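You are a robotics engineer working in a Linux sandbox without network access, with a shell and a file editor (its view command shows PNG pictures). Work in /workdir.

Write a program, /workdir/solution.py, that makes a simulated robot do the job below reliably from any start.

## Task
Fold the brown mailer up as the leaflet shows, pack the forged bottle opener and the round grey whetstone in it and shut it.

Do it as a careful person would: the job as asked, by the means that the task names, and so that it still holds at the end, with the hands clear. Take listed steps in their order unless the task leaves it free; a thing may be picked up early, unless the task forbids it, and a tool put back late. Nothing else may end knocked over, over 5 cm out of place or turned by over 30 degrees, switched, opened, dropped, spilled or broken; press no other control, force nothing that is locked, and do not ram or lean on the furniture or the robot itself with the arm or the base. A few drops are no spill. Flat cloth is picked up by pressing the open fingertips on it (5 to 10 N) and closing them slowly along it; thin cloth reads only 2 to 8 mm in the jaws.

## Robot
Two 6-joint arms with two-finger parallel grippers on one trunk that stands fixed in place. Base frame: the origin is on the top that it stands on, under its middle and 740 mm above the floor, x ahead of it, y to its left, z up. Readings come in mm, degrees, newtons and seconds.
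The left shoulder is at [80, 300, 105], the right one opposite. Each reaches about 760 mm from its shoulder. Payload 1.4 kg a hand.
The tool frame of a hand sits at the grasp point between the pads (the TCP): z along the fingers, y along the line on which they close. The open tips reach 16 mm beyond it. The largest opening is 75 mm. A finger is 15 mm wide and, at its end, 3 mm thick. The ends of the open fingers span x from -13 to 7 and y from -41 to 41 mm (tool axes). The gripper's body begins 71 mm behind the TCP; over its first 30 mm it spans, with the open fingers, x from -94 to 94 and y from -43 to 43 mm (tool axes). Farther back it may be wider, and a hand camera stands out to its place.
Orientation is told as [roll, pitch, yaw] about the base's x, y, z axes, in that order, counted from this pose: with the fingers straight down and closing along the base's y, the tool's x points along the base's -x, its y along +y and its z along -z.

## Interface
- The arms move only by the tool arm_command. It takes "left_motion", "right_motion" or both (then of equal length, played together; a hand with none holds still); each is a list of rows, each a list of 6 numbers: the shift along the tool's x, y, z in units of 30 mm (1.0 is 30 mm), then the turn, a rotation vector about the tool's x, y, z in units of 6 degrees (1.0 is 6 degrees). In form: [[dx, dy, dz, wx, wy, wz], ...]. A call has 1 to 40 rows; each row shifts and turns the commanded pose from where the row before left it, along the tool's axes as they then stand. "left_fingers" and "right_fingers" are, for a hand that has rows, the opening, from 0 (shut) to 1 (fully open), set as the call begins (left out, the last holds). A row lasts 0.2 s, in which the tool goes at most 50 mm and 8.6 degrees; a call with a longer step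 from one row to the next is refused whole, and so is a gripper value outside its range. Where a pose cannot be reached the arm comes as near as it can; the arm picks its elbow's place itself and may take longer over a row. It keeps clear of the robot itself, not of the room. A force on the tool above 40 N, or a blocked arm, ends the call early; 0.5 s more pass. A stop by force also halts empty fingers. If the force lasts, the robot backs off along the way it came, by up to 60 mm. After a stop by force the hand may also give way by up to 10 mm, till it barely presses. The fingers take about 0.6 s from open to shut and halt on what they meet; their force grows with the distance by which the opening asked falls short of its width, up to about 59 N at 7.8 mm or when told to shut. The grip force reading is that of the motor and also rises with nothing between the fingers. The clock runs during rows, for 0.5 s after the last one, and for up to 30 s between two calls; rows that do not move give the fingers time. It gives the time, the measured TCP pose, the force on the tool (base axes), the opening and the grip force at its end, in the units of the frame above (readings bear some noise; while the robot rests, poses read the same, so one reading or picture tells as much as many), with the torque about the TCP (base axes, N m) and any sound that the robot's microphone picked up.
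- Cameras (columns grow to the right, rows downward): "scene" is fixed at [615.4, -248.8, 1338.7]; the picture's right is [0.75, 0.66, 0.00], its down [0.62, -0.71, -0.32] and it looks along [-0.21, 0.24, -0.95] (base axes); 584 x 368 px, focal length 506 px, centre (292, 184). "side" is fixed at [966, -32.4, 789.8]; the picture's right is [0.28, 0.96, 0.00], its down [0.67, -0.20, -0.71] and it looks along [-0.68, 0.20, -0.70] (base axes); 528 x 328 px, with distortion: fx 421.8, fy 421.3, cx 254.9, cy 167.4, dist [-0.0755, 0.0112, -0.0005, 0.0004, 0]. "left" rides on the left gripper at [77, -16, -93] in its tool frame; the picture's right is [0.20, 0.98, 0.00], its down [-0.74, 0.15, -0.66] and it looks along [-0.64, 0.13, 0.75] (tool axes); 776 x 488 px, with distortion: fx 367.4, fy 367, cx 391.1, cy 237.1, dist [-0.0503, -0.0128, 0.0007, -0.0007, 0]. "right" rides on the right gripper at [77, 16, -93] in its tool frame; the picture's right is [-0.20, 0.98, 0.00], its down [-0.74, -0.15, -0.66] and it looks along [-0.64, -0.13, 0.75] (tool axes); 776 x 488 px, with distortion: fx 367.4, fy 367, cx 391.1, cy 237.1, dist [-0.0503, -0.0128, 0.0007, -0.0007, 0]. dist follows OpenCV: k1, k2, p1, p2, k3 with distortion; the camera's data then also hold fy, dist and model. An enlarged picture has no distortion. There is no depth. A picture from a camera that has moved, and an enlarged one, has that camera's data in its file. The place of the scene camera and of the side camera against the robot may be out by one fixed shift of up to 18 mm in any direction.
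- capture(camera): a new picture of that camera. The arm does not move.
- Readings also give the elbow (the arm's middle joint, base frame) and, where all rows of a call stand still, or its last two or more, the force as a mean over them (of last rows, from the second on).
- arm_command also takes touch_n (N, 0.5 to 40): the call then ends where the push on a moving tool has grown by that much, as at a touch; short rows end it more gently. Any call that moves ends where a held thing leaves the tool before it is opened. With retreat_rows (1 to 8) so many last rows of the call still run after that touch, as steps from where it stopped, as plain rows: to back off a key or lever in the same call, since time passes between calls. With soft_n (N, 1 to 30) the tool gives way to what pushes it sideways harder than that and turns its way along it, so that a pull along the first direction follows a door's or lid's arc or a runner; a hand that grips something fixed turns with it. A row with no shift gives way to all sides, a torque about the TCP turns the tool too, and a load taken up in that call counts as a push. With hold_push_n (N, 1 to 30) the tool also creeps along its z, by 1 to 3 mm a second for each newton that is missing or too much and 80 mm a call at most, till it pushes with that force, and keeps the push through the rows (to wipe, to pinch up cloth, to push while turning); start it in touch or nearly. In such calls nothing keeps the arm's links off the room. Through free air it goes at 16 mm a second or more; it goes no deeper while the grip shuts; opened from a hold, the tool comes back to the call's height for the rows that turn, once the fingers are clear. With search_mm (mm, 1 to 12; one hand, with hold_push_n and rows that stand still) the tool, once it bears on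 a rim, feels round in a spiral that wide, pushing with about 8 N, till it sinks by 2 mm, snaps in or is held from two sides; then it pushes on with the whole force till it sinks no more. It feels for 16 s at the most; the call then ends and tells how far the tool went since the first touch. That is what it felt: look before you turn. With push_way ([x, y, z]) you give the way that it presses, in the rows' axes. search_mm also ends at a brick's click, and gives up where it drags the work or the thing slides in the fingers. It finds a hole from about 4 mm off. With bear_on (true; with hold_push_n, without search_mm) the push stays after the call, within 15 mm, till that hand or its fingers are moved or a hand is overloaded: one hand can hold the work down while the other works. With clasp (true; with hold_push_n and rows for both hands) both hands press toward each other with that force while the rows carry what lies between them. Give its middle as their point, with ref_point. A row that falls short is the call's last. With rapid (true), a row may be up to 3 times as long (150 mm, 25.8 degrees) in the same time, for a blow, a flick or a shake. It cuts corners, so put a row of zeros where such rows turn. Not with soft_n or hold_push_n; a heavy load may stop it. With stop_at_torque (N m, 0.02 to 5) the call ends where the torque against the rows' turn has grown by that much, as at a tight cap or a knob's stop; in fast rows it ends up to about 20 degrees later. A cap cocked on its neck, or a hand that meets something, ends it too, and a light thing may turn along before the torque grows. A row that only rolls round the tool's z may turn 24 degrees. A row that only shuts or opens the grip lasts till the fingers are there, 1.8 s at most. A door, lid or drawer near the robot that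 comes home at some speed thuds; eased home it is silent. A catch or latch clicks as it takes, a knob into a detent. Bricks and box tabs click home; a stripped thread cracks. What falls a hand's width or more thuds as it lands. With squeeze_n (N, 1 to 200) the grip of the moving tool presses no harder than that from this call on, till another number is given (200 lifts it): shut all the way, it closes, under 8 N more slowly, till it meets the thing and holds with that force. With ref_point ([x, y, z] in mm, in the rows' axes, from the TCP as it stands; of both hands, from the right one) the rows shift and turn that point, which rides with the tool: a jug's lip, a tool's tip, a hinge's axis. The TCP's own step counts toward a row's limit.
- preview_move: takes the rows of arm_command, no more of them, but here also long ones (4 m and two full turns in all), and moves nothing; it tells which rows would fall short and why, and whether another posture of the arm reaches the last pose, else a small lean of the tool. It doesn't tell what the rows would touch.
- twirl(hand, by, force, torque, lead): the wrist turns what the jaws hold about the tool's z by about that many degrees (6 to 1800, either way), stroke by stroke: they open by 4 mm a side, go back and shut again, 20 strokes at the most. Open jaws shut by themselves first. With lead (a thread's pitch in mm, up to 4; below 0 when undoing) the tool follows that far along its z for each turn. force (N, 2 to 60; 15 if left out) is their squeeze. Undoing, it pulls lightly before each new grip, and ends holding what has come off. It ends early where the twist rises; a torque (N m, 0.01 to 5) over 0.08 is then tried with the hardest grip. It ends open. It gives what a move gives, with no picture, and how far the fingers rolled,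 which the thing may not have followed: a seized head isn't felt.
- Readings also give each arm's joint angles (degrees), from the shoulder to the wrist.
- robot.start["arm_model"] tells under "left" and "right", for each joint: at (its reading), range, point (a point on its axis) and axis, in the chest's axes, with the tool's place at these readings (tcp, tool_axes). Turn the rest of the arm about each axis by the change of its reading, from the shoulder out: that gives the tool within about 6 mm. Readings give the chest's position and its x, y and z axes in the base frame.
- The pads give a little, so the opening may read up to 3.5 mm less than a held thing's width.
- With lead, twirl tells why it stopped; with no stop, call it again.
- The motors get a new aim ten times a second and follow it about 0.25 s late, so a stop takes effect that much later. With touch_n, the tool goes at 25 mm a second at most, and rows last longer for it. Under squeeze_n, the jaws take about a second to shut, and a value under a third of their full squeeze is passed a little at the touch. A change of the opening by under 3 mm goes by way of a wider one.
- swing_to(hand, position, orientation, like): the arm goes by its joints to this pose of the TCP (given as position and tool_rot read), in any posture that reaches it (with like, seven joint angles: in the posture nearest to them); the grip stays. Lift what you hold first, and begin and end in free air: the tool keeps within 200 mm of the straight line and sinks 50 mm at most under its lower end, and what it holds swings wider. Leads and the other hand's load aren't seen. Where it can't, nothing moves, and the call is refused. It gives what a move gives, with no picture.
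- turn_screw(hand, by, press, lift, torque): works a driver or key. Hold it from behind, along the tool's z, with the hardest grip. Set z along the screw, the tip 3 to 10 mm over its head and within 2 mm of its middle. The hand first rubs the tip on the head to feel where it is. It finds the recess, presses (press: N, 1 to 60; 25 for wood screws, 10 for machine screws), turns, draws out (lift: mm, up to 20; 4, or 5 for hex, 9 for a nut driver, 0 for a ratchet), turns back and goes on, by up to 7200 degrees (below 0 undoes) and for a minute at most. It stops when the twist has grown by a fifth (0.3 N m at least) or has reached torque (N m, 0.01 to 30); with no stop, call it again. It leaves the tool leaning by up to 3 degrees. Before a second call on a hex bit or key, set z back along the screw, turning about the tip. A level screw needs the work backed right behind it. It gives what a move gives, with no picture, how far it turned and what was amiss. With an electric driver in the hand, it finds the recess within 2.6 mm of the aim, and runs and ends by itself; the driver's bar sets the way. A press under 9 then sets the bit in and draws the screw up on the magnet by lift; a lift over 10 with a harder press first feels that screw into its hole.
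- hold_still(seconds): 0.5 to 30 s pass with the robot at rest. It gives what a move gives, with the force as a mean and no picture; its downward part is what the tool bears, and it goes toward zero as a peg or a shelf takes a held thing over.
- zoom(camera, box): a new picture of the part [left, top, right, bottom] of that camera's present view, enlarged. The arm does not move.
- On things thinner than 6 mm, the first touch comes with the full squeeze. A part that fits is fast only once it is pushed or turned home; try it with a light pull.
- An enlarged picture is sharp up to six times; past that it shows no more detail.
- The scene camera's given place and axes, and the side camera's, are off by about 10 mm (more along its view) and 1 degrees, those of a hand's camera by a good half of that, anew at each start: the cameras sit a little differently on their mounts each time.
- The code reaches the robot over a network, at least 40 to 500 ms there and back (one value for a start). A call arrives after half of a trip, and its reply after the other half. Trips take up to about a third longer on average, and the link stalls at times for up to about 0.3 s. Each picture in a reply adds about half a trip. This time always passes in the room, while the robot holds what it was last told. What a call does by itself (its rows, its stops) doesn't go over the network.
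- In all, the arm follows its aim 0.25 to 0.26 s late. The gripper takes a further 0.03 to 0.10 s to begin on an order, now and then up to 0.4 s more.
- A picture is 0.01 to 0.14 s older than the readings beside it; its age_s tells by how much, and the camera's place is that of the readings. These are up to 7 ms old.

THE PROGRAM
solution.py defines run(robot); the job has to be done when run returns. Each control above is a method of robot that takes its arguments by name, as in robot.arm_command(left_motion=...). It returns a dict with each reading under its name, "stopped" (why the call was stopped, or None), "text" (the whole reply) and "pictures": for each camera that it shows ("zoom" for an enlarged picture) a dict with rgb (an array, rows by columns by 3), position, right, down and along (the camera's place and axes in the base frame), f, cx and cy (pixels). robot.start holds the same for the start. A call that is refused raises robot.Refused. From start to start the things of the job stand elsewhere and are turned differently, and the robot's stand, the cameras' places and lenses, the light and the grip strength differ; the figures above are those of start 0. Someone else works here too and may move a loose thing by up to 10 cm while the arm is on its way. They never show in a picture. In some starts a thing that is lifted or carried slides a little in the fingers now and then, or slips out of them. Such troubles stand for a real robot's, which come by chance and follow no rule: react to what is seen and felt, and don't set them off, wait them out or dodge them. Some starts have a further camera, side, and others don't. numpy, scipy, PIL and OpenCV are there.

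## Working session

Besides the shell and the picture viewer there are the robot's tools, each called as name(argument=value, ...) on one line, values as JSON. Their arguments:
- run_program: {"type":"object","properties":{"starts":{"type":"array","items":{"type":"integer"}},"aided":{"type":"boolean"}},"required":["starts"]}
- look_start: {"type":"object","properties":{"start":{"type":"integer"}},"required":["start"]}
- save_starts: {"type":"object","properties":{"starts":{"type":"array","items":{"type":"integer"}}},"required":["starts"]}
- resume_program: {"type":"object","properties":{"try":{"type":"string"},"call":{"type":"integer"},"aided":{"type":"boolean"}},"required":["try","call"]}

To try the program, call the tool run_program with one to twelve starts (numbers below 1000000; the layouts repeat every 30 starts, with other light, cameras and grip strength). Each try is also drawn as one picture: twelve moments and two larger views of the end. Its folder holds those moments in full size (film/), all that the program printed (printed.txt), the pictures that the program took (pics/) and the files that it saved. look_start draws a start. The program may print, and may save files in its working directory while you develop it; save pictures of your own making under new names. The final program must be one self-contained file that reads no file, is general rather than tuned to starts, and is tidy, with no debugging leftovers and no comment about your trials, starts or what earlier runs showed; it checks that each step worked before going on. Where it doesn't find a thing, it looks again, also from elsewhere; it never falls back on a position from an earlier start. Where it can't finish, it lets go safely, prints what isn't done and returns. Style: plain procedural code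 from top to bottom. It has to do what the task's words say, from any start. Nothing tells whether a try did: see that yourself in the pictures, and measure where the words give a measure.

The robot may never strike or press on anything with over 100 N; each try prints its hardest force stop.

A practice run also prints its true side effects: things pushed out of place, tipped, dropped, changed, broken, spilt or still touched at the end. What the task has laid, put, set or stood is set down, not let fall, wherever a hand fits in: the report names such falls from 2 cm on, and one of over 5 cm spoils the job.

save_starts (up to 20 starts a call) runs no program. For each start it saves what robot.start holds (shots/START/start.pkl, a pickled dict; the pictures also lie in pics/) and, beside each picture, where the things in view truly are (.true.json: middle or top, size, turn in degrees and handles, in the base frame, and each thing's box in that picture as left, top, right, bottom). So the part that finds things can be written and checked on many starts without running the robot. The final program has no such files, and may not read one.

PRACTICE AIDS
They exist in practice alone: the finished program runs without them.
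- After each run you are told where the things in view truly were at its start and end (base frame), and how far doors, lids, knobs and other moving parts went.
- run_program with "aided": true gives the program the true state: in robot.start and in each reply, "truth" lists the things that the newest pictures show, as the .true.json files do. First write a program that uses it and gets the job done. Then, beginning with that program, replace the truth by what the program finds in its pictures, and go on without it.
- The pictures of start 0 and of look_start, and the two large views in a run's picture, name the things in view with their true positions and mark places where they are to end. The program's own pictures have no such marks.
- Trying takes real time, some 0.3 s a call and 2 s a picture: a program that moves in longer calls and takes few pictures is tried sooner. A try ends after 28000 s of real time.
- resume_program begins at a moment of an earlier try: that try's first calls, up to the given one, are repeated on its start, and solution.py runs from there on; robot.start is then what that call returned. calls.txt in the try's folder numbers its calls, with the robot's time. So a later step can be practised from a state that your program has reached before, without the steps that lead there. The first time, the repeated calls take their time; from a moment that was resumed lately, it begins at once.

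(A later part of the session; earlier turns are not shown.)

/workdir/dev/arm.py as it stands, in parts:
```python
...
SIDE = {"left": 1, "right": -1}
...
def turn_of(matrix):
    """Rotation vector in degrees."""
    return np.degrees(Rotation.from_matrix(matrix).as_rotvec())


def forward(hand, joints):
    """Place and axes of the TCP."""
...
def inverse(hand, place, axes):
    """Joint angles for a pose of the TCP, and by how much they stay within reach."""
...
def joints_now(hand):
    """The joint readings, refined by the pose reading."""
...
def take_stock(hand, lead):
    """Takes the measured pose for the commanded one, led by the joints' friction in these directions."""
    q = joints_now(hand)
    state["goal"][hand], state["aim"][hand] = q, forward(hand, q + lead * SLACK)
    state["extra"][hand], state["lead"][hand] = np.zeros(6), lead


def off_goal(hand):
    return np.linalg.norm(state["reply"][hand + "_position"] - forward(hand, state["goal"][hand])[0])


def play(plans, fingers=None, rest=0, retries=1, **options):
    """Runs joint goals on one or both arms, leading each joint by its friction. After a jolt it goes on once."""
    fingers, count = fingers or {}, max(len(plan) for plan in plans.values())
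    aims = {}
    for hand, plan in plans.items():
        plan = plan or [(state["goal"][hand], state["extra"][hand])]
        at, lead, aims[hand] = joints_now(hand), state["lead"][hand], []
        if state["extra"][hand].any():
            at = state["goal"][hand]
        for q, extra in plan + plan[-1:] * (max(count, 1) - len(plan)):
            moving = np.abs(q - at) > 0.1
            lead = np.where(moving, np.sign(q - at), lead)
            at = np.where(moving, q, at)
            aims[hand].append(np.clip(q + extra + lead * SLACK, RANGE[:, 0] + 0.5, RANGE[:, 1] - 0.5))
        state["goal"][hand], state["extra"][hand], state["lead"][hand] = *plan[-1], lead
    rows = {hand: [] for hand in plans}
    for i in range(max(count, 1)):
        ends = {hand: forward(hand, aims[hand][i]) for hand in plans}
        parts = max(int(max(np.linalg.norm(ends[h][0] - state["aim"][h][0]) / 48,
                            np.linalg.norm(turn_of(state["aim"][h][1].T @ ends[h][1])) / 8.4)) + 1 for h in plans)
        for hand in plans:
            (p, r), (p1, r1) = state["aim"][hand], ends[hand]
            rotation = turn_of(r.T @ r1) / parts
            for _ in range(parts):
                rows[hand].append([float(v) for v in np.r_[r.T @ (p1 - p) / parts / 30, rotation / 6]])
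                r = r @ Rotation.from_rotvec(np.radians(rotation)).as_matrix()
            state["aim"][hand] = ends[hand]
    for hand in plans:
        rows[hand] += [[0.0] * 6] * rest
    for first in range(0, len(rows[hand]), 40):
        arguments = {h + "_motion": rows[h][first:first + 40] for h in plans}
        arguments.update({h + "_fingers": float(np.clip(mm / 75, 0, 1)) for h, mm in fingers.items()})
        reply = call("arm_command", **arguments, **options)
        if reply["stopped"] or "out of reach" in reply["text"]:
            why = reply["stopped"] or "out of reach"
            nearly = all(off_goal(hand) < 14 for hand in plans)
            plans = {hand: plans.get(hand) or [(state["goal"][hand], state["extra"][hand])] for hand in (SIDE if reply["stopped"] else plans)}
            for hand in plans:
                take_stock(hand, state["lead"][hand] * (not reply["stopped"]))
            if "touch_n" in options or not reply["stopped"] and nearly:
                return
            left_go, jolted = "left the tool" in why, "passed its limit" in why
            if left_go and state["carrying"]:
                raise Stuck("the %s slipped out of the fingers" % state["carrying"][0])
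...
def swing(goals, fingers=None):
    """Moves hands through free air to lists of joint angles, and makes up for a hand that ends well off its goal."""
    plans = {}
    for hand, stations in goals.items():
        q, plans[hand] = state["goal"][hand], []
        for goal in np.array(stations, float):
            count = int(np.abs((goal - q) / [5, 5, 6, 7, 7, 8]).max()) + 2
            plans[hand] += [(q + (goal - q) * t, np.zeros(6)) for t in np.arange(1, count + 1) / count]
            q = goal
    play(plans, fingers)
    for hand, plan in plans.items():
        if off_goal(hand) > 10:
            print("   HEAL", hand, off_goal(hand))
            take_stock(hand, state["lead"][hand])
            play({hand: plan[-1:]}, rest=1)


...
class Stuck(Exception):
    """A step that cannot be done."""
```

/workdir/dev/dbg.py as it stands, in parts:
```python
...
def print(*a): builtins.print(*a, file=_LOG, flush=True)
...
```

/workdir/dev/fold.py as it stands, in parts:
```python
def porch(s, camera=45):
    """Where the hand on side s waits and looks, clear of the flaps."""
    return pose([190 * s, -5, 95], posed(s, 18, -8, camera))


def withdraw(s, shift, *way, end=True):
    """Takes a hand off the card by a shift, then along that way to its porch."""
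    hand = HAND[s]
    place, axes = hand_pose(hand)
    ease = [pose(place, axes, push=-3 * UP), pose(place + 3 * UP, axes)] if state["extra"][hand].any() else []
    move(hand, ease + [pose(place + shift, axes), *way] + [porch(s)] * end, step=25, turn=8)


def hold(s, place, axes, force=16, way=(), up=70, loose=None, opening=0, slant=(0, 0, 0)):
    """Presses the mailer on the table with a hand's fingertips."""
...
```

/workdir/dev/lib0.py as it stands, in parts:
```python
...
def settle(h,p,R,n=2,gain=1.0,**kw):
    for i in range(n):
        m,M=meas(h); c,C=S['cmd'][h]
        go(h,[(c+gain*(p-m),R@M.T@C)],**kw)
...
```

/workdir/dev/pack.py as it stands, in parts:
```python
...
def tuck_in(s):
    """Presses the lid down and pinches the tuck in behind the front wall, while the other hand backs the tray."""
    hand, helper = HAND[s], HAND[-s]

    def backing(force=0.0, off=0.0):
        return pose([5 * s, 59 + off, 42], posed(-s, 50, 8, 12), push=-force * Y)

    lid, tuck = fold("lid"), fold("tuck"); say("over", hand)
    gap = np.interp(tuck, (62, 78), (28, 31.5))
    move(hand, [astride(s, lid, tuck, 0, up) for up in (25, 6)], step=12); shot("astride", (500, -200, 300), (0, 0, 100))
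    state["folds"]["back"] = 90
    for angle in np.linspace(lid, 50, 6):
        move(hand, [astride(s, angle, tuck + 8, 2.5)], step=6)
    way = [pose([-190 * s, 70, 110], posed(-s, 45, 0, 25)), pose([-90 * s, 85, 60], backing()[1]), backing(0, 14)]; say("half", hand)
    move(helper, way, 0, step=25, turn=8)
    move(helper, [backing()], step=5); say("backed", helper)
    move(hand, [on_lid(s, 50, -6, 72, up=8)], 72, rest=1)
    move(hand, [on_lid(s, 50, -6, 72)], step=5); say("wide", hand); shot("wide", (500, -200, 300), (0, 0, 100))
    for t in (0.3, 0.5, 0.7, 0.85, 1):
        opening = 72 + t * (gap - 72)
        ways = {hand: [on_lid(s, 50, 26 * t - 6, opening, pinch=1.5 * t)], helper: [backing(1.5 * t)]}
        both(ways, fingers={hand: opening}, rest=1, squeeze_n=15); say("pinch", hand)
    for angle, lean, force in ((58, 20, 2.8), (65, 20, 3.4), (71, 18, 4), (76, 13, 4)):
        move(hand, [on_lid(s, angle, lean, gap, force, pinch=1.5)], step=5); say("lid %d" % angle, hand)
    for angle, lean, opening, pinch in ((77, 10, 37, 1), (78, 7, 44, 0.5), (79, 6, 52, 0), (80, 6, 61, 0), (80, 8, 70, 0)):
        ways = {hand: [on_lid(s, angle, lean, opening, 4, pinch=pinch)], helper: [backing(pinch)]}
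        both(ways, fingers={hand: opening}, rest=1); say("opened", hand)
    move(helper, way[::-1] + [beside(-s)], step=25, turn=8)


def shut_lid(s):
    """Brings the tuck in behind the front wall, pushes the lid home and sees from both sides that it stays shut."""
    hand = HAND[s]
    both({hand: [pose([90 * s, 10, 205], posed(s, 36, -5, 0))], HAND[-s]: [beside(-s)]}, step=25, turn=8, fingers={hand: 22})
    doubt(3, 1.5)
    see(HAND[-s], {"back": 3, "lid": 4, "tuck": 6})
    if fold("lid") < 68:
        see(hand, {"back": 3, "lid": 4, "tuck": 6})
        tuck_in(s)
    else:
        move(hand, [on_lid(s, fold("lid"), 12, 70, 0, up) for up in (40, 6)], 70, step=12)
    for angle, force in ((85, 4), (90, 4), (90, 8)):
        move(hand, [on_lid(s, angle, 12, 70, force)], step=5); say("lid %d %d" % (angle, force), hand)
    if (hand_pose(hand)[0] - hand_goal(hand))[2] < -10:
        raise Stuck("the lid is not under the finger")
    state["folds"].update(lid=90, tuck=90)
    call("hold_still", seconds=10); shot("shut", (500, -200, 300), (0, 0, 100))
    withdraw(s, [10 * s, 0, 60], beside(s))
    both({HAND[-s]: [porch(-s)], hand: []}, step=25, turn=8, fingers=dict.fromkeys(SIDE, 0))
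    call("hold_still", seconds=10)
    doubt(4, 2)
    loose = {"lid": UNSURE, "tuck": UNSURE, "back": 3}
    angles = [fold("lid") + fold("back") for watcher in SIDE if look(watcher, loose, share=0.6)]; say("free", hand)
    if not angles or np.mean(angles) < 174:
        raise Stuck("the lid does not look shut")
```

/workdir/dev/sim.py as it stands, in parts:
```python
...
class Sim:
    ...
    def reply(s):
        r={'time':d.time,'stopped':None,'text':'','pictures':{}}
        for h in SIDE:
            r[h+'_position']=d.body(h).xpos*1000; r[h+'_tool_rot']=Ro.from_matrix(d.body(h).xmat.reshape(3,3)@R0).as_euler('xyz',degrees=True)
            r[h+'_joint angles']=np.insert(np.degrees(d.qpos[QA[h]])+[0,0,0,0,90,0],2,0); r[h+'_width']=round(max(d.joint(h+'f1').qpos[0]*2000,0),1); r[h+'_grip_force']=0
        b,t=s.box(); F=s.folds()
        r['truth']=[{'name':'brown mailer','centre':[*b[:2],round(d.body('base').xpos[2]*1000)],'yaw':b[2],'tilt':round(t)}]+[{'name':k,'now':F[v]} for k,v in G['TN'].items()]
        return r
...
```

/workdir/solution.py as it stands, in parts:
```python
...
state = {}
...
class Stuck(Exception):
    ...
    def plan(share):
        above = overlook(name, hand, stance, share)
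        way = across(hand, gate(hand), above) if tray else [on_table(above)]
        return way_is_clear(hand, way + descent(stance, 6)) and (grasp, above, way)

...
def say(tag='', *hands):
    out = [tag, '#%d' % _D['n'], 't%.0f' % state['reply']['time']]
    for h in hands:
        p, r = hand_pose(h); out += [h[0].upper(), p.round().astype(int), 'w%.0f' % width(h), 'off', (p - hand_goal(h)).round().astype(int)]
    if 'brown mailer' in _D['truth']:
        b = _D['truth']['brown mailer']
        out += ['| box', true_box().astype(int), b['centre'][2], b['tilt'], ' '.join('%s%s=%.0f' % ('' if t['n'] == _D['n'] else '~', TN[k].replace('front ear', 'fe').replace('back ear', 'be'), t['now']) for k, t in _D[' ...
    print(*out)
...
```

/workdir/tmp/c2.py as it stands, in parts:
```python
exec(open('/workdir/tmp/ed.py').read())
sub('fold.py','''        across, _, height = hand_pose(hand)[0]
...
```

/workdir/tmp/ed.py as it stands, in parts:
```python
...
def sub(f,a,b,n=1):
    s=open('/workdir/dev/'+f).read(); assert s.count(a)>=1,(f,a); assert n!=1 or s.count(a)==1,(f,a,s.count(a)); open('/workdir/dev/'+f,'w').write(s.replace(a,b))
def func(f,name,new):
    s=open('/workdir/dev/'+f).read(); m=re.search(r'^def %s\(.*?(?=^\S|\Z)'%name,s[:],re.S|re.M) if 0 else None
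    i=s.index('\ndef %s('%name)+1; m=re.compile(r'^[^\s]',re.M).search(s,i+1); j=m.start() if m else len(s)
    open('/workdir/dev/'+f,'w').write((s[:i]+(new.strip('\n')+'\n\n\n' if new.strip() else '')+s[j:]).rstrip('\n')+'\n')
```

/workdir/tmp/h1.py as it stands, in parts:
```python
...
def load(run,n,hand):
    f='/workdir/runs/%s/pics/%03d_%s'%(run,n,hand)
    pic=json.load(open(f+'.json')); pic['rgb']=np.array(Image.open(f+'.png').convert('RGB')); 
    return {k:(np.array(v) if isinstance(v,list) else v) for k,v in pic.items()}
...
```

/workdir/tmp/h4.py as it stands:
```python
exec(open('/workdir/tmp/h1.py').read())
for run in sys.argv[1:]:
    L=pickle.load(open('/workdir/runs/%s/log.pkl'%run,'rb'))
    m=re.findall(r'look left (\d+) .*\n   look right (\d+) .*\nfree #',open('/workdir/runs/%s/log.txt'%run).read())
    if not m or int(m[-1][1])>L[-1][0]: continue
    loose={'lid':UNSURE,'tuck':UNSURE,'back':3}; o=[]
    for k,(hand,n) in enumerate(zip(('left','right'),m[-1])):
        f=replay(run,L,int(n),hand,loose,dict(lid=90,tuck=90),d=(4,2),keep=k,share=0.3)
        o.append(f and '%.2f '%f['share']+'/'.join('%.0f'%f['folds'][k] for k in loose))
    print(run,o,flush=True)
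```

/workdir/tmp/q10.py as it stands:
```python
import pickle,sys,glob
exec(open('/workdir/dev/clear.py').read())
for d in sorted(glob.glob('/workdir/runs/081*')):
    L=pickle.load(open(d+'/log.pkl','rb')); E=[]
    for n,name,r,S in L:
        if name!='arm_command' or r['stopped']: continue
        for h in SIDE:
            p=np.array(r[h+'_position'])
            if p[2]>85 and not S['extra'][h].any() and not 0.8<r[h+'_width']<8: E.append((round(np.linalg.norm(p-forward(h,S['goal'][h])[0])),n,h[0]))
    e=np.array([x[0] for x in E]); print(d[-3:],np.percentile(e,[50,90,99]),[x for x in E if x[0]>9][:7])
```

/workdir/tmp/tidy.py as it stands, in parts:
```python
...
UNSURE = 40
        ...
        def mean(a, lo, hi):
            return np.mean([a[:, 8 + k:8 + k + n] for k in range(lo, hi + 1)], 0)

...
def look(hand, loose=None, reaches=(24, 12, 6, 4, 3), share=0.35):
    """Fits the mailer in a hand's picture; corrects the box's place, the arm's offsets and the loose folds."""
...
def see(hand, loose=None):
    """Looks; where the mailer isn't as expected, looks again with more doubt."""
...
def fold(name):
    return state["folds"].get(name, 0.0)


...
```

View /workdir/tmp/v.png

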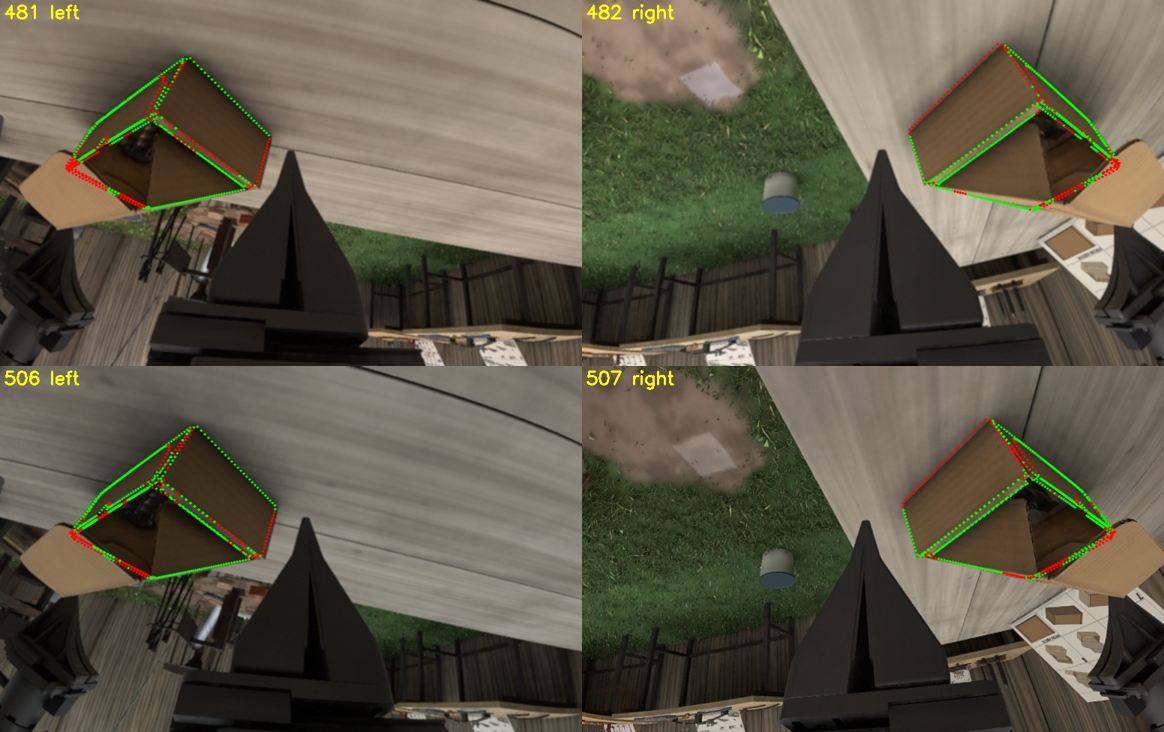

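```bash
cd /workdir; sed -i 's/dict(lid=90,tuck=90)/dict(lid=55,tuck=45)/' tmp/h4.py; cat > tmp/q9.py <<'E'
import pickle,sys
exec(open('/workdir/dev/clear.py').read())
L=pickle.load(open('/workdir/runs/081_start232/log.pkl','rb'))
for n,name,r,S in L:
    if n in (255,280,318,319,320,321,323,324,326,327,329,330,331,332,333,334,336,340,345,350) :
        state.update(S); h='right'; q=joints_now(h); p,R=forward(h,q); a,A=S['aim'][h]
        print(n,name[:4],'p',p.round(),'q',q.round(),'aim-q',inverse(h,a,A)[0]-q,'d',(p-a).round(),turn_of(A.T@R).round(),r['stopped'])
E
(timeout 60 python3 tmp/h4.py 081_start{130,180,217,97,231} > tmp/o1.txt 2>&1 & (timeout 20 python3 tmp/q9.py; timeout 40  python3 tmp/h4.py 078_start182 081_start{220,233,200}) > tmp/o2.txt 2>&1; wait); cat tmp/o1.txt tmp/o2.txt
```

```text
081_start130 ['0.71 52/48/92', '0.74 52/51/92']
081_start180 ['0.65 53/55/91', '0.73 89/87/91']
081_start217 ['0.85 86/88/91', '0.84 86/89/91']
081_start97 ['0.80 88/86/91', '0.82 86/88/91']
081_start231 ['0.82 86/87/91', '0.81 85/89/92']
255 capt p [ 251. -225.  100.] q [-11.  -1. 124.  68.  45. -10.] aim-q [-0.3  0.   0.4  0.7 -0.6  0.3] d [ 3. -1. -1.] [ 1. -0. -1.] None
280 arm_ p [241. -63.  69.] q [ 61.  12. 105.  65. 117.  64.] aim-q [-0.1  0.5 -0.5  0.7  0.2 -0. ] d [-1.  1. -0.] [-1. -0.  0.] None
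318 arm_ p [228. -71.  48.] q [ 57.   2. 119.  50. 109.  59.] aim-q [ 2.7  7.  -6.8  9.2  4.5  4.1] d [3. 3. 2.] [-9.  0.  2.] None
319 arm_ p [232. -69.  59.] q [ 57.  -0. 119.  50. 109.  58.] aim-q [ 2.8  6.9 -7.2  8.6  6.3  4.4] d [-3.  1. -1.] [-9.  2.  1.] None
320 arm_ p [233. -81.  89.] q [ 53.  -9. 121.  50. 105.  54.] aim-q [ 4.3  7.5 -7.2  6.6  5.7  5.5] d [ -0. -12.   1.] [-7.  1.  1.] None
321 arm_ p [233. -80.  83.] q [ 54.  -8. 122.  49. 105.  54.] aim-q [ 4.5  8.1 -7.4  6.6  6.3  5.7] d [ -1. -12.   3.] [-7.  1.  1.] None
323 arm_ p [230. -93.  80.] q [ 48. -15. 129.  43.  98.  48.] aim-q [ 5.5  6.5 -7.6  6.2  7.4  5.6] d [ -2. -14.  -6.] [-7.  2.  0.] None
324 arm_ p [231. -79.  80.] q [ 54.  -8. 122.  48. 105.  55.] aim-q [ 4.5  8.6 -8.7  7.6  6.5  5.8] d [ -2. -14.  -1.] [-8.  1.  1.] None
326 arm_ p [228. -89.  81.] q [ 49. -14. 128.  44.  98.  49.] aim-q [ 5.1  6.4 -7.3  5.7  7.1  5.2] d [ -3. -14.  -5.] [-6.  2.  0.] None
327 arm_ p [231. -75.  81.] q [ 55.  -7. 121.  49. 105.  55.] aim-q [ 4.3  8.4 -8.3  7.4  6.5  5.9] d [ -2. -13.   1.] [-8.  2.  1.] None
329 arm_ p [230. -84.  82.] q [ 49. -14. 128.  43.  97.  49.] aim-q [ 5.1  6.7 -7.9  6.2  7.3  4.9] d [ -3. -14.  -6.] [-7.  2.  1.] None
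330 arm_ p [229. -96.  83.] q [ 43. -20. 134.  38.  89.  44.] aim-q [ 6.   5.6 -5.6  4.5  8.1  4.9] d [ -1. -10.   1.] [-7.  1.  1.] None
331 arm_ p [228. -96.  80.] q [ 43. -19. 134.  38.  89.  44.] aim-q [ 6.5  6.2 -6.5  5.2  8.9  5.7] d [ -2. -13.  -1.] [-7.  1.  0.] None
332 arm_ p [ 207. -119.  154.] q [ 43. -27. 122.  58.  89.  44.] aim-q [ 9.5  8.1 -7.8  5.1 10.   8.4] d [  1. -21.  -5.] [-8.  1.  1.] None
333 arm_ p [ 253. -240.  118.] q [  3. -12. 118.  75.  60. -64.] aim-q [ 9.6 -2.5 -3.8  0.5  7.3 12.6] d [  5. -16. -21.] [-4. -5. -1.] None
334 arm_ p [ 254. -240.  118.] q [  3. -12. 118.  75.  60. -64.] aim-q [ 9.8 -2.8 -3.7  0.4  7.5 13.1] d [  5. -17. -21.] [-5. -5. -2.] None
336 arm_ p [ 254. -240.  118.] q [  3. -12. 118.  75.  60. -64.] aim-q [ 9.8 -2.8 -3.7  0.4  7.5 13.1] d [  5. -17. -21.] [-5. -5. -2.] None
340 arm_ p [ 218. -190.   93.] q [ 21. -20. 129.  59.  69. -17.] aim-q [ 9.9  0.9 -4.   2.1  9.7 11.2] d [  5. -13. -11.] [-7. -3. -2.] None
345 arm_ p [ 217. -189.   93.] q [ 21. -20. 129.  59.  69. -17.] aim-q [ 9.9  0.9 -4.1  2.1  9.7 11.2] d [  4. -13. -11.] [-7. -3. -2.] None
350 arm_ p [ 253. -236.   83.] q [-15.   8. 123.  71.  42. -23.] aim-q [ 4.3 -9.6  0.8 -2.5  3.7 12.2] d [  3. -12. -19.] [-6.  3. -1.] None
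078_start182 ['0.85 79/94/90', '0.85 78/95/90']
081_start220 ['0.82 86/88/91', '0.83 86/89/92']
081_start233 ['0.79 90/84/90', '0.79 87/88/92']
081_start200 ['0.80 89/85/92', '0.81 87/88/93']
```

```bash
cd /workdir; python3 - <<'E'
exec(open('/workdir/tmp/ed.py').read())
func('arm.py','off_goal','''def settle(hand):
    """Where a free arm rests well off its goal, the robot has cut its aim short on the way: makes up for that."""
    goal = state["goal"][hand]
    if np.abs(joints_now(hand) - goal).max() > 3.2:
        print("   HEAL", hand, joints_now(hand) - goal)
        take_stock(hand, state["lead"][hand])
        play({hand: [(goal, np.zeros(6))]}, rest=1)
''')
sub('arm.py','all(off_goal(hand) < 14 for hand in plans)','all(np.linalg.norm(reply[h + "_position"] - forward(h, state["goal"][h])[0]) < 14 for h in plans)')
sub('arm.py','''    for hand, plan in plans.items():
        if off_goal(hand) > 10:
            print("   HEAL", hand, off_goal(hand))
            take_stock(hand, state["lead"][hand])
            play({hand: plan[-1:]}, rest=1)
''','''    for hand in plans:
        settle(hand)
''')
sub('arm.py',', and makes up for a hand that ends well off its goal."""','."""')
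sub('fold.py','''[porch(s)] * end, step=25, turn=8)
''','''[porch(s)] * end, step=25, turn=8)
    if end:
        settle(hand)
''')
sub('pack.py','gap = np.interp(tuck, (62, 78), (28, 31.5))','gap = np.interp(tuck, (50, 62, 78), (24, 28, 31.5))')
sub('pack.py','''    loose = {"lid": UNSURE, "tuck": UNSURE, "back": 3}
    angles = [fold("lid") + fold("back") for watcher in SIDE if look(watcher, loose, share=0.6)]; say("free", hand)
    if not angles or np.mean(angles) < 174:
        raise Stuck("the lid does not look shut")''','''    state["folds"].update(lid=55, tuck=45)
    for watcher in SIDE:
        see(watcher, {"lid": UNSURE, "tuck": UNSURE, "back": 3}); say("free", hand)
        if fold("lid") + fold("back") < 173:
            raise Stuck("the lid does not look shut")''')
sub('pack.py','''    state["folds"].update(lid=90, tuck=90)
''','''    state["folds"].update(lid=90, tuck=90)
''')
E
sed -i "s/E.append((round(np.linalg.norm(p-forward(h,S\['goal'\]\[h\])\[0\])),n,h\[0\]))/E.append((round(float(np.abs(np.delete(r[h+'_joint angles'],2)-S['goal'][h]).max()),1),n,h[0]))/; s/x\[0\]>9/x[0]>2.6/" tmp/q10.py; python3 tmp/q10.py; python3 dev/tidy.py; mkdir -p bak/082; cp dev/*.py solution.py bak/082/; grep -n "HEAL\|SLACK" solution.py; sed -n '/^def shut_lid/,/^def centre/p' solution.py
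```

```text
130 [0.6 1.1 1.8] []
133 [ 0.8  3.9 88. ] [(3.6, 189, 'r'), (4.0, 194, 'r'), (3.1, 196, 'r'), (3.3, 197, 'r'), (4.6, 198, 'r'), (3.4, 199, 'r'), (3.4, 200, 'r')]
180 [0.5 0.8 1. ] []
182 [0.7 1.1 1.8] []
200 [0.7 1.6 1.8] []
217 [0.7 1.  1.6] []
220 [0.7 1.3 1.7] []
230 [0.7 1.4 2.1] []
231 [0.7 1.  1.5] []
232 [ 0.8 11.6 16.4] [(8.2, 320, 'r'), (9.5, 332, 'r'), (13.1, 333, 'r'), (13.6, 334, 'r'), (13.6, 335, 'r'), (13.6, 336, 'r'), (13.6, 337, 'r')]
233 [0.7 1.1 1.6] []
t97 [0.8 2.1 2.5] [(2.9, 241, 'r'), (2.9, 242, 'r'), (2.9, 243, 'r')]
unused top: [] twice: []
undefined top sy
undefined top a
unused in survey {'shift'}
2231 lines; longest 120 ; semicolons []
281:SLACK = np.array([0.33, 0.75, 0.5, 0.33, 0.5, 0.5])
450:    state["goal"][hand], state["aim"][hand] = q, forward(hand, q + lead * SLACK)
475:            aims[hand].append(np.clip(q + extra + lead * SLACK, RANGE[:, 0] + 0.5, RANGE[:, 1] - 0.5))
def shut_lid(s):
    """Brings the tuck in behind the front wall, pushes the lid home and sees from both sides that it stays shut."""
    hand = HAND[s]
    both({hand: [pose([90 * s, 10, 205], posed(s, 36, -5, 0))], HAND[-s]: [beside(-s)]}, step=25, turn=8,
         fingers={hand: 22})
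    doubt(3, 1.5)
    see(HAND[-s], {"back": 3, "lid": 4, "tuck": 6})
    if fold("lid") < 68:
        see(hand, {"back": 3, "lid": 4, "tuck": 6})
        tuck_in(s)
    else:
        move(hand, [on_lid(s, fold("lid"), 12, 70, 0, up) for up in (40, 6)], 70, step=12)
    for angle, force in ((85, 4), (90, 4), (90, 8)):
        move(hand, [on_lid(s, angle, 12, 70, force)], step=5)
    if (hand_pose(hand)[0] - hand_goal(hand))[2] < -10:
        raise Stuck("the lid is not under the finger")
    state["folds"].update(lid=90, tuck=90)
    call("hold_still", seconds=10)
    withdraw(s, [10 * s, 0, 60], beside(s))
    both({HAND[-s]: [porch(-s)], hand: []}, step=25, turn=8, fingers=dict.fromkeys(SIDE, 0))
    call("hold_still", seconds=10)
    doubt(4, 2)
    state["folds"].update(lid=55, tuck=45)
    for watcher in SIDE:
        see(watcher, {"lid": UNSURE, "tuck": UNSURE, "back": 3})
        if fold("lid") + fold("back") < 173:
            raise Stuck("the lid does not look shut")


def centre_tray():
```

run_program(starts=[234,235,236,237,238,239,240,241,242,243,244,245])

```text
start 234: the program ran to its end; ended at 924 s after 509 calls; force stops 0; side effects: none; picture: runs/082_start234/film.png
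truly, at the start (base frame, mm): brown mailer middle [369.0, 148.0, 2.0], turned 116.0 degrees; forged bottle opener middle [166.0, -114.0, 9.0], turned 142.0 degrees; brown mailer inside top [365.0, 146.0, 3.0], turned 116.0 degrees; round grey whetstone middle [588.0, 267.0, 9.0], turned -44.0 degrees; brown mailer right front ear middle [391.0, 289.0, 2.0], turned to -0.0 degrees (shut 90.0, open 0.0); brown mailer right outer wall middle [314.0, 263.0, 2.0], turned to -0.0 degrees (shut 90.0, open 0.0); brown mailer right wall top middle [299.0, 293.0, 2.0], turned to 0.0 degrees (shut 90.0, open 0.0); brown mailer right inner wall middle [285.0, 322.0, 2.0], turned to 0.0 degrees (shut 90.0, open 0.0); brown mailer front wall middle [443.0, 183.0, 2.0], turned to -0.0 degrees (shut 90.0, open 0.0); brown mailer right back ear middle [245.0, 219.0, 2.0], turned to 0.0 degrees (shut 90.0, open 0.0); brown mailer back wall middle [295.0, 112.0, 2.0], turned to -0.0 degrees (shut 90.0, open 0.0); brown mailer left front ear middle [493.0, 77.0, 2.0], turned to -0.0 degrees (shut 90.0, open 0.0); brown mailer right lid wing middle [175.0, 175.0, 2.0], turned to 0.0 degrees (shut 90.0, open 0.0); brown mailer left outer wall middle [425.0, 33.0, 2.0], turned to -0.0 degrees (shut 90.0, open 0.0); brown mailer lid middle [223.0, 78.0, 2.0], turned to -0.0 degrees (shut 90.0, open 0.0); brown mailer left inner wall middle [453.0, -26.0, 2.0], turned to -0.0 degrees (shut 90.0, open 0.0)
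truly, at the end (base frame, mm): brown mailer middle [248.0, -14.0, 2.0], turned -94.0 degrees; forged bottle opener middle [230.0, -8.0, 12.0], turned 73.0 degrees; brown mailer inside top [252.0, -14.0, 3.0], turned -94.0 degrees; round grey whetstone middle [251.0, -62.0, 12.0], turned -43.0 degrees; brown mailer left wall top middle [254.0, 81.0, 60.0], turned to 93.1 degrees (shut 90.0, open 0.0); brown mailer right wall top middle [242.0, -109.0, 60.0], turned to 91.0 degrees (shut 90.0, open 0.0); brown mailer left outer wall middle [254.0, 84.0, 31.0], turned to 89.5 degrees (shut 90.0, open 0.0); brown mailer left back ear middle [283.0, 79.0, 29.0], turned to 89.5 degrees (shut 90.0, open 0.0); brown mailer right outer wall middle [242.0, -112.0, 31.0], turned to 89.5 degrees (shut 90.0, open 0.0); brown mailer left inner wall middle [254.0, 77.0, 31.0], turned to 86.2 degrees (shut 90.0, open 0.0); brown mailer left lid wing middle [254.0, 73.0, 39.0], turned to 90.7 degrees (shut 90.0, open 0.0); brown mailer left front ear middle [224.0, 83.0, 30.0], turned to 89.4 degrees (shut 90.0, open 0.0); brown mailer right back ear middle [271.0, -111.0, 29.0], turned to 89.5 degrees (shut 90.0, open 0.0); brown mailer right inner wall middle [242.0, -105.0, 31.0], turned to 88.3 degrees (shut 90.0, open 0.0); brown mailer right lid wing middle [243.0, -100.0, 39.0], turned to 92.2 degrees (shut 90.0, open 0.0); brown mailer right front ear middle [212.0, -107.0, 30.0], turned to 89.4 degrees (shut 90.0, open 0.0)
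truly, parts that move: brown mailer right front ear turns from 90 (shut) to 0 (open) degrees: -0 at the start, -4.4 to 147.4 on the way, 89.4 at the end; brown mailer right outer wall turns from 90 (shut) to 0 (open) degrees: -0 at the start, -2.5 to 90.5 on the way, 89.5 at the end; brown mailer right wall top turns from 90 (shut) to 0 (open) degrees: 0 at the start, 0 to 93 on the way, 91 at the end; brown mailer right inner wall turns from 90 (shut) to 0 (open) degrees: 0 at the start, 0 to 119.9 on the way, 88.3 at the end; brown mailer front wall turns from 90 (shut) to 0 (open) degrees: -0 at the start, -0 to 136.9 on the way, 89 at the end; brown mailer right back ear turns from 90 (shut) to 0 (open) degrees: 0 at the start, -1.4 to 142.7 on the way, 89.5 at the end; brown mailer back wall turns from 90 (shut) to 0 (open) degrees: -0 at the start, -0.1 to 138.4 on the way, 91.3 at the end; brown mailer left front ear turns from 90 (shut) to 0 (open) degrees: -0 at the start, -4.4 to 140.6 on the way, 89.4 at the end
The mailer is folded, packed and shut.

start 235: the program ran to its end; ended at 355 s after 243 calls; force stops 17, the hardest at 49 N; side effects: post box front is still touched; picture: runs/082_start235/film.png
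truly, at the start (base frame, mm): brown mailer middle [344.0, -461.0, 2.0], turned 63.0 degrees; forged bottle opener middle [-6.0, -162.0, 9.0], turned -120.0 degrees; brown mailer inside top [340.0, -460.0, 3.0], turned 63.0 degrees; round grey whetstone middle [471.0, -649.0, 9.0], turned -4.0 degrees; brown mailer left lid wing middle [150.0, -484.0, 2.0], turned to 0.0 degrees (shut 90.0, open 0.0); brown mailer left back ear middle [218.0, -530.0, 2.0], turned to 0.0 degrees (shut 90.0, open 0.0); brown mailer left wall top middle [271.0, -605.0, 2.0], turned to -0.0 degrees (shut 90.0, open 0.0); brown mailer left inner wall middle [256.0, -633.0, 2.0], turned to 0.0 degrees (shut 90.0, open 0.0); brown mailer left outer wall middle [286.0, -575.0, 2.0], turned to -0.0 degrees (shut 90.0, open 0.0); brown mailer lid middle [199.0, -388.0, 2.0], turned to -0.0 degrees (shut 90.0, open 0.0); brown mailer back wall middle [271.0, -424.0, 2.0], turned to -0.0 degrees (shut 90.0, open 0.0); brown mailer tuck flap middle [131.0, -353.0, 2.0], turned to -0.0 degrees (shut 90.0, open 0.0); brown mailer left front ear middle [362.0, -603.0, 2.0], turned to -0.0 degrees (shut 90.0, open 0.0); brown mailer front wall middle [417.0, -498.0, 2.0], turned to -0.0 degrees (shut 90.0, open 0.0); brown mailer right lid wing middle [248.0, -291.0, 2.0], turned to 0.0 degrees (shut 90.0, open 0.0); brown mailer right back ear middle [325.0, -320.0, 2.0], turned to 0.0 degrees (shut 90.0, open 0.0)
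truly, at the end (base frame, mm): brown mailer middle [266.0, -6.0, 49.0], turned -92.0 degrees; forged bottle opener middle [553.0, -498.0, 9.0], turned -125.0 degrees; brown mailer inside top [270.0, -6.0, 46.0], turned -92.0 degrees; round grey whetstone middle [471.0, -649.0, 9.0], turned -4.0 degrees; brown mailer front wall middle [252.0, -5.0, 122.0], turned to 51.2 degrees (shut 90.0, open 0.0); brown mailer left wall top middle [271.0, 155.0, 49.0], turned to 0.3 degrees (shut 90.0, open 0.0); brown mailer left inner wall middle [273.0, 187.0, 49.0], turned to -0.0 degrees (shut 90.0, open 0.0); brown mailer left back ear middle [323.0, 111.0, 2.0], turned to 0.2 degrees (shut 90.0, open 0.0); brown mailer left outer wall middle [270.0, 122.0, 49.0], turned to 0.6 degrees (shut 90.0, open 0.0); brown mailer right front ear middle [248.0, -123.0, 121.0], turned to 0.3 degrees (shut 90.0, open 0.0); brown mailer left lid wing middle [405.0, 99.0, 2.0], turned to 0.4 degrees (shut 90.0, open 0.0); brown mailer left front ear middle [255.0, 113.0, 121.0], turned to 0.6 degrees (shut 90.0, open 0.0); brown mailer right outer wall middle [263.0, -134.0, 49.0], turned to 0.4 degrees (shut 90.0, open 0.0); brown mailer back wall middle [322.0, -7.0, 2.0], turned to 59.4 degrees (shut 90.0, open 0.0); brown mailer right wall top middle [262.0, -166.0, 49.0], turned to 0.7 degrees (shut 90.0, open 0.0); brown mailer right back ear middle [317.0, -125.0, 2.0], turned to 0.5 degrees (shut 90.0, open 0.0)
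truly, parts that move: brown mailer left lid wing turns from 90 (shut) to 0 (open) degrees: 0 at the start, -0.2 to 0.7 on the way, 0.4 at the end; brown mailer left back ear turns from 90 (shut) to 0 (open) degrees: 0 at the start, 0 to 0.6 on the way, 0.2 at the end; brown mailer left wall top turns from 90 (shut) to 0 (open) degrees: -0 at the start, -0 to 0.4 on the way, 0.3 at the end; brown mailer left inner wall turns from 90 (shut) to 0 (open) degrees: 0 at the start, 0 to 0 on the way, -0 at the end; brown mailer left outer wall turns from 90 (shut) to 0 (open) degrees: -0 at the start, -0.1 to 0.8 on the way, 0.6 at the end; brown mailer lid turns from 90 (shut) to 0 (open) degrees: -0 at the start, -0.1 to 0.5 on the way, 0.5 at the end; brown mailer back wall turns from 90 (shut) to 0 (open) degrees: -0 at the start, -0.1 to 91.2 on the way, 59.4 at the end; brown mailer tuck flap turns from 90 (shut) to 0 (open) degrees: -0 at the start, -0 to 0.5 on the way, 0.4 at the end
Trouble: a move was stopped: stopped in row 12 (left hand): the force on the tool passed its limit at 40 N (the reading.
Trouble: a move was stopped: stopped in row 13 (left hand): the force on the tool passed its limit at 40 N (the reading.
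Trouble: a move was stopped: stopped in row 12 (left hand): the arm was blocked; the commanded pose is now the measured.
Not done: raise the front and back walls; turn the right ears in; turn the left ears in; lock the right side wall; lock the left side wall; set the tray straight; pack the bottle opener; pack the whetstone; crease the lid's wings; fold the right wing in; fold the left wing in; fold the tuck; shut the lid.

start 236: the program ran to its end; ended at 914 s after 484 calls; force stops 0; side effects: none; picture: runs/082_start236/film.png
truly, at the start (base frame, mm): brown mailer middle [181.0, 28.0, 2.0], turned 66.0 degrees; forged bottle opener middle [218.0, -428.0, 9.0], turned -115.0 degrees; brown mailer inside top [177.0, 30.0, 3.0], turned 66.0 degrees; round grey whetstone middle [204.0, 360.0, 9.0], turned 132.0 degrees; brown mailer right inner wall middle [260.0, 204.0, 2.0], turned to 0.0 degrees (shut 90.0, open 0.0); brown mailer right wall top middle [247.0, 175.0, 2.0], turned to 0.0 degrees (shut 90.0, open 0.0); brown mailer right front ear middle [302.0, 103.0, 2.0], turned to -0.0 degrees (shut 90.0, open 0.0); brown mailer right outer wall middle [233.0, 145.0, 2.0], turned to -0.0 degrees (shut 90.0, open 0.0); brown mailer right back ear middle [155.0, 169.0, 2.0], turned to 0.0 degrees (shut 90.0, open 0.0); brown mailer front wall middle [255.0, -5.0, 2.0], turned to -0.0 degrees (shut 90.0, open 0.0); brown mailer right lid wing middle [77.0, 194.0, 2.0], turned to 0.0 degrees (shut 90.0, open 0.0); brown mailer left front ear middle [206.0, -112.0, 2.0], turned to -0.0 degrees (shut 90.0, open 0.0); brown mailer left inner wall middle [101.0, -148.0, 2.0], turned to 0.0 degrees (shut 90.0, open 0.0); brown mailer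 back wall middle [106.0, 62.0, 2.0], turned to -0.0 degrees (shut 90.0, open 0.0); brown mailer left wall top middle [115.0, -118.0, 2.0], turned to 0.0 degrees (shut 90.0, open 0.0); brown mailer left outer wall middle [128.0, -89.0, 2.0], turned to -0.0 degrees (shut 90.0, open 0.0)
truly, at the end (base frame, mm): brown mailer middle [247.0, -3.0, 2.0], turned -87.0 degrees; forged bottle opener middle [236.0, 19.0, 12.0], turned 77.0 degrees; brown mailer inside top [251.0, -3.0, 3.0], turned -87.0 degrees; round grey whetstone middle [261.0, -39.0, 12.0], turned -166.0 degrees; brown mailer left wall top middle [242.0, 92.0, 61.0], turned to 89.9 degrees (shut 90.0, open 0.0); brown mailer right wall top middle [252.0, -98.0, 60.0], turned to 91.5 degrees (shut 90.0, open 0.0); brown mailer left outer wall middle [242.0, 96.0, 31.0], turned to 89.5 degrees (shut 90.0, open 0.0); brown mailer right outer wall middle [252.0, -101.0, 31.0], turned to 89.5 degrees (shut 90.0, open 0.0); brown mailer left back ear middle [271.0, 94.0, 29.0], turned to 89.5 degrees (shut 90.0, open 0.0); brown mailer left lid wing middle [242.0, 85.0, 39.0], turned to 88.9 degrees (shut 90.0, open 0.0); brown mailer left inner wall middle [242.0, 89.0, 32.0], turned to 89.4 degrees (shut 90.0, open 0.0); brown mailer right back ear middle [280.0, -96.0, 29.0], turned to 89.5 degrees (shut 90.0, open 0.0); brown mailer right inner wall middle [251.0, -94.0, 31.0], turned to 87.8 degrees (shut 90.0, open 0.0); brown mailer left front ear middle [212.0, 91.0, 30.0], turned to 89.4 degrees (shut 90.0, open 0.0); brown mailer right lid wing middle [251.0, -88.0, 39.0], turned to 93.1 degrees (shut 90.0, open 0.0); brown mailer right front ear middle [222.0, -99.0, 30.0], turned to 89.4 degrees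 (shut 90.0, open 0.0)
truly, parts that move: brown mailer right inner wall turns from 90 (shut) to 0 (open) degrees: 0 at the start, 0 to 119 on the way, 87.8 at the end; brown mailer right wall top turns from 90 (shut) to 0 (open) degrees: 0 at the start, 0 to 98 on the way, 91.5 at the end; brown mailer right front ear turns from 90 (shut) to 0 (open) degrees: -0 at the start, -1 to 137.3 on the way, 89.4 at the end; brown mailer right outer wall turns from 90 (shut) to 0 (open) degrees: -0 at the start, -2.5 to 90.5 on the way, 89.5 at the end; brown mailer right back ear turns from 90 (shut) to 0 (open) degrees: 0 at the start, -3.7 to 138.1 on the way, 89.5 at the end; brown mailer front wall turns from 90 (shut) to 0 (open) degrees: -0 at the start, -8.9 to 134.8 on the way, 89 at the end; brown mailer right lid wing turns from 90 (shut) to 0 (open) degrees: 0 at the start, 0 to 157.4 on the way, 93.1 at the end; brown mailer left front ear turns from 90 (shut) to 0 (open) degrees: -0 at the start, -1 to 137.7 on the way, 89.4 at the end
The mailer is folded, packed and shut.

start 237: the program ran to its end; ended at 1263 s after 661 calls; force stops 0; side effects: none; picture: runs/082_start237/film.png
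truly, at the start (base frame, mm): brown mailer middle [214.0, 145.0, 2.0], turned 97.0 degrees; forged bottle opener middle [207.0, -113.0, 9.0], turned 154.0 degrees; brown mailer inside top [210.0, 145.0, 3.0], turned 97.0 degrees; round grey whetstone middle [52.0, 494.0, 9.0], turned 24.0 degrees; brown mailer right front ear middle [279.0, 272.0, 2.0], turned to -0.0 degrees (shut 90.0, open 0.0); brown mailer front wall middle [295.0, 156.0, 2.0], turned to -0.0 degrees (shut 90.0, open 0.0); brown mailer right outer wall middle [198.0, 272.0, 2.0], turned to -0.0 degrees (shut 90.0, open 0.0); brown mailer right wall top middle [193.0, 305.0, 2.0], turned to 0.0 degrees (shut 90.0, open 0.0); brown mailer right inner wall middle [189.0, 337.0, 2.0], turned to 0.0 degrees (shut 90.0, open 0.0); brown mailer left front ear middle [309.0, 39.0, 2.0], turned to -0.0 degrees (shut 90.0, open 0.0); brown mailer right back ear middle [119.0, 252.0, 2.0], turned to 0.0 degrees (shut 90.0, open 0.0); brown mailer left inner wall middle [238.0, -46.0, 2.0], turned to 0.0 degrees (shut 90.0, open 0.0); brown mailer back wall middle [132.0, 135.0, 2.0], turned to -0.0 degrees (shut 90.0, open 0.0); brown mailer left outer wall middle [230.0, 18.0, 2.0], turned to -0.0 degrees (shut 90.0, open 0.0); brown mailer left wall top middle [234.0, -14.0, 2.0], turned to 0.0 degrees (shut 90.0, open 0.0); brown mailer right lid wing middle [38.0, 232.0, 2.0], turned to 0.0 degrees (shut 90.0, open 0.0)
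truly, at the end (base frame, mm): brown mailer middle [269.0, 6.0, 2.0], turned -76.0 degrees; forged bottle opener middle [250.0, 12.0, 12.0], turned -66.0 degrees; brown mailer inside top [273.0, 7.0, 3.0], turned -76.0 degrees; round grey whetstone middle [269.0, 43.0, 21.0], turned -10.0 degrees; brown mailer left lid wing middle [245.0, 89.0, 73.0], turned to 92.7 degrees (shut 90.0, open 0.0); brown mailer right lid wing middle [286.0, -78.0, 73.0], turned to 93.8 degrees (shut 90.0, open 0.0); brown mailer left wall top middle [246.0, 98.0, 60.0], turned to 93.2 degrees (shut 90.0, open 0.0); brown mailer right wall top middle [291.0, -87.0, 60.0], turned to 92.4 degrees (shut 90.0, open 0.0); brown mailer left back ear middle [274.0, 105.0, 29.0], turned to 89.5 degrees (shut 90.0, open 0.0); brown mailer left outer wall middle [245.0, 102.0, 31.0], turned to 89.6 degrees (shut 90.0, open 0.0); brown mailer lid middle [278.0, 8.0, 90.0], turned to 53.4 degrees (shut 90.0, open 0.0); brown mailer left inner wall middle [247.0, 95.0, 31.0], turned to 86.1 degrees (shut 90.0, open 0.0); brown mailer right outer wall middle [292.0, -90.0, 31.0], turned to 89.5 degrees (shut 90.0, open 0.0); brown mailer right back ear middle [319.0, -80.0, 29.0], turned to 89.5 degrees (shut 90.0, open 0.0); brown mailer right inner wall middle [290.0, -83.0, 31.0], turned to 86.9 degrees (shut 90.0, open 0.0); brown mailer right front ear middle [263.0, -93.0, 29.0], turned to 89.5 degrees (shut 90.0, open 0.0)
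truly, parts that move: brown mailer right front ear turns from 90 (shut) to 0 (open) degrees: -0 at the start, -3.1 to 144.5 on the way, 89.5 at the end; brown mailer front wall turns from 90 (shut) to 0 (open) degrees: -0 at the start, -2.5 to 136.1 on the way, 91.3 at the end; brown mailer right outer wall turns from 90 (shut) to 0 (open) degrees: -0 at the start, -2.4 to 90.4 on the way, 89.5 at the end; brown mailer right wall top turns from 90 (shut) to 0 (open) degrees: 0 at the start, 0 to 98.5 on the way, 92.4 at the end; brown mailer right inner wall turns from 90 (shut) to 0 (open) degrees: 0 at the start, 0 to 118.3 on the way, 86.9 at the end; brown mailer left front ear turns from 90 (shut) to 0 (open) degrees: -0 at the start, -3.1 to 143.4 on the way, 89.5 at the end; brown mailer right back ear turns from 90 (shut) to 0 (open) degrees: 0 at the start, -2 to 146.1 on the way, 89.5 at the end; brown mailer left inner wall turns from 90 (shut) to 0 (open) degrees: 0 at the start, 0 to 115.9 on the way, 86.1 at the end
Trouble: the bottle opener slipped out of the fingers.
Trouble: the lid does not look shut.
Trouble: the lid does not look shut.
Trouble: the lid does not look shut.
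Trouble: the lid does not look shut.
Not done: shut the lid.

start 238: the program ran to its end; ended at 1024 s after 499 calls; force stops 0; side effects: none; picture: runs/082_start238/film.png
truly, at the start (base frame, mm): brown mailer middle [217.0, -16.0, 2.0], turned 111.0 degrees; forged bottle opener middle [267.0, -305.0, 9.0], turned 65.0 degrees; brown mailer inside top [214.0, -17.0, 3.0], turned 111.0 degrees; round grey whetstone middle [241.0, 286.0, 9.0], turned -154.0 degrees; brown mailer left inner wall middle [288.0, -195.0, 2.0], turned to 0.0 degrees (shut 90.0, open 0.0); brown mailer left wall top middle [276.0, -165.0, 2.0], turned to 0.0 degrees (shut 90.0, open 0.0); brown mailer left outer wall middle [264.0, -135.0, 2.0], turned to -0.0 degrees (shut 90.0, open 0.0); brown mailer left front ear middle [336.0, -96.0, 2.0], turned to -0.0 degrees (shut 90.0, open 0.0); brown mailer right front ear middle [249.0, 123.0, 2.0], turned to -0.0 degrees (shut 90.0, open 0.0); brown mailer left back ear middle [186.0, -155.0, 2.0], turned to 0.0 degrees (shut 90.0, open 0.0); brown mailer right inner wall middle [147.0, 164.0, 2.0], turned to 0.0 degrees (shut 90.0, open 0.0); brown mailer right wall top middle [159.0, 134.0, 2.0], turned to 0.0 degrees (shut 90.0, open 0.0); brown mailer right outer wall middle [171.0, 103.0, 2.0], turned to -0.0 degrees (shut 90.0, open 0.0); brown mailer front wall middle [294.0, 14.0, 2.0], turned to -0.0 degrees (shut 90.0, open 0.0); brown mailer left lid wing middle [106.0, -176.0, 2.0], turned to 0.0 degrees (shut 90.0, open 0.0); brown mailer back wall middle [141.0, -46.0, 2.0], turned to -0.0 degrees (shut 90.0, open 0.0)
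truly, at the end (base frame, mm): brown mailer middle [245.0, -6.0, 2.0], turned -90.0 degrees; forged bottle opener middle [232.0, 18.0, 12.0], turned 75.0 degrees; brown mailer inside top [249.0, -6.0, 3.0], turned -90.0 degrees; round grey whetstone middle [253.0, -48.0, 12.0], turned -100.0 degrees; brown mailer right wall top middle [244.0, -101.0, 60.0], turned to 92.4 degrees (shut 90.0, open 0.0); brown mailer left wall top middle [245.0, 89.0, 60.0], turned to 93.3 degrees (shut 90.0, open 0.0); brown mailer right outer wall middle [244.0, -105.0, 31.0], turned to 89.5 degrees (shut 90.0, open 0.0); brown mailer left outer wall middle [245.0, 92.0, 31.0], turned to 89.5 degrees (shut 90.0, open 0.0); brown mailer right back ear middle [273.0, -101.0, 29.0], turned to 89.5 degrees (shut 90.0, open 0.0); brown mailer right lid wing middle [243.0, -92.0, 42.0], turned to 92.1 degrees (shut 90.0, open 0.0); brown mailer right inner wall middle [244.0, -97.0, 31.0], turned to 86.9 degrees (shut 90.0, open 0.0); brown mailer left back ear middle [274.0, 89.0, 29.0], turned to 89.5 degrees (shut 90.0, open 0.0); brown mailer left lid wing middle [244.0, 80.0, 42.0], turned to 91.6 degrees (shut 90.0, open 0.0); brown mailer left inner wall middle [245.0, 85.0, 31.0], turned to 86.0 degrees (shut 90.0, open 0.0); brown mailer right front ear middle [213.0, -101.0, 31.0], turned to 89.4 degrees (shut 90.0, open 0.0); brown mailer left front ear middle [214.0, 89.0, 31.0], turned to 89.4 degrees (shut 90.0, open 0.0)
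truly, parts that move: brown mailer left inner wall turns from 90 (shut) to 0 (open) degrees: 0 at the start, 0 to 114.7 on the way, 86 at the end; brown mailer left wall top turns from 90 (shut) to 0 (open) degrees: 0 at the start, 0 to 98.6 on the way, 93.3 at the end; brown mailer left outer wall turns from 90 (shut) to 0 (open) degrees: -0 at the start, -0.3 to 90.4 on the way, 89.5 at the end; brown mailer left front ear turns from 90 (shut) to 0 (open) degrees: -0 at the start, -0.2 to 145.6 on the way, 89.4 at the end; brown mailer right front ear turns from 90 (shut) to 0 (open) degrees: -0 at the start, -0.2 to 142.2 on the way, 89.4 at the end; brown mailer left back ear turns from 90 (shut) to 0 (open) degrees: 0 at the start, 0 to 135.4 on the way, 89.5 at the end; brown mailer right inner wall turns from 90 (shut) to 0 (open) degrees: 0 at the start, -0.1 to 116.8 on the way, 86.9 at the end; brown mailer right wall top turns from 90 (shut) to 0 (open) degrees: 0 at the start, 0 to 95.8 on the way, 92.4 at the end
The mailer is folded, packed and shut.

start 239: the program ran to its end; ended at 1017 s after 518 calls; force stops 0; side effects: none; picture: runs/082_start239/film.png
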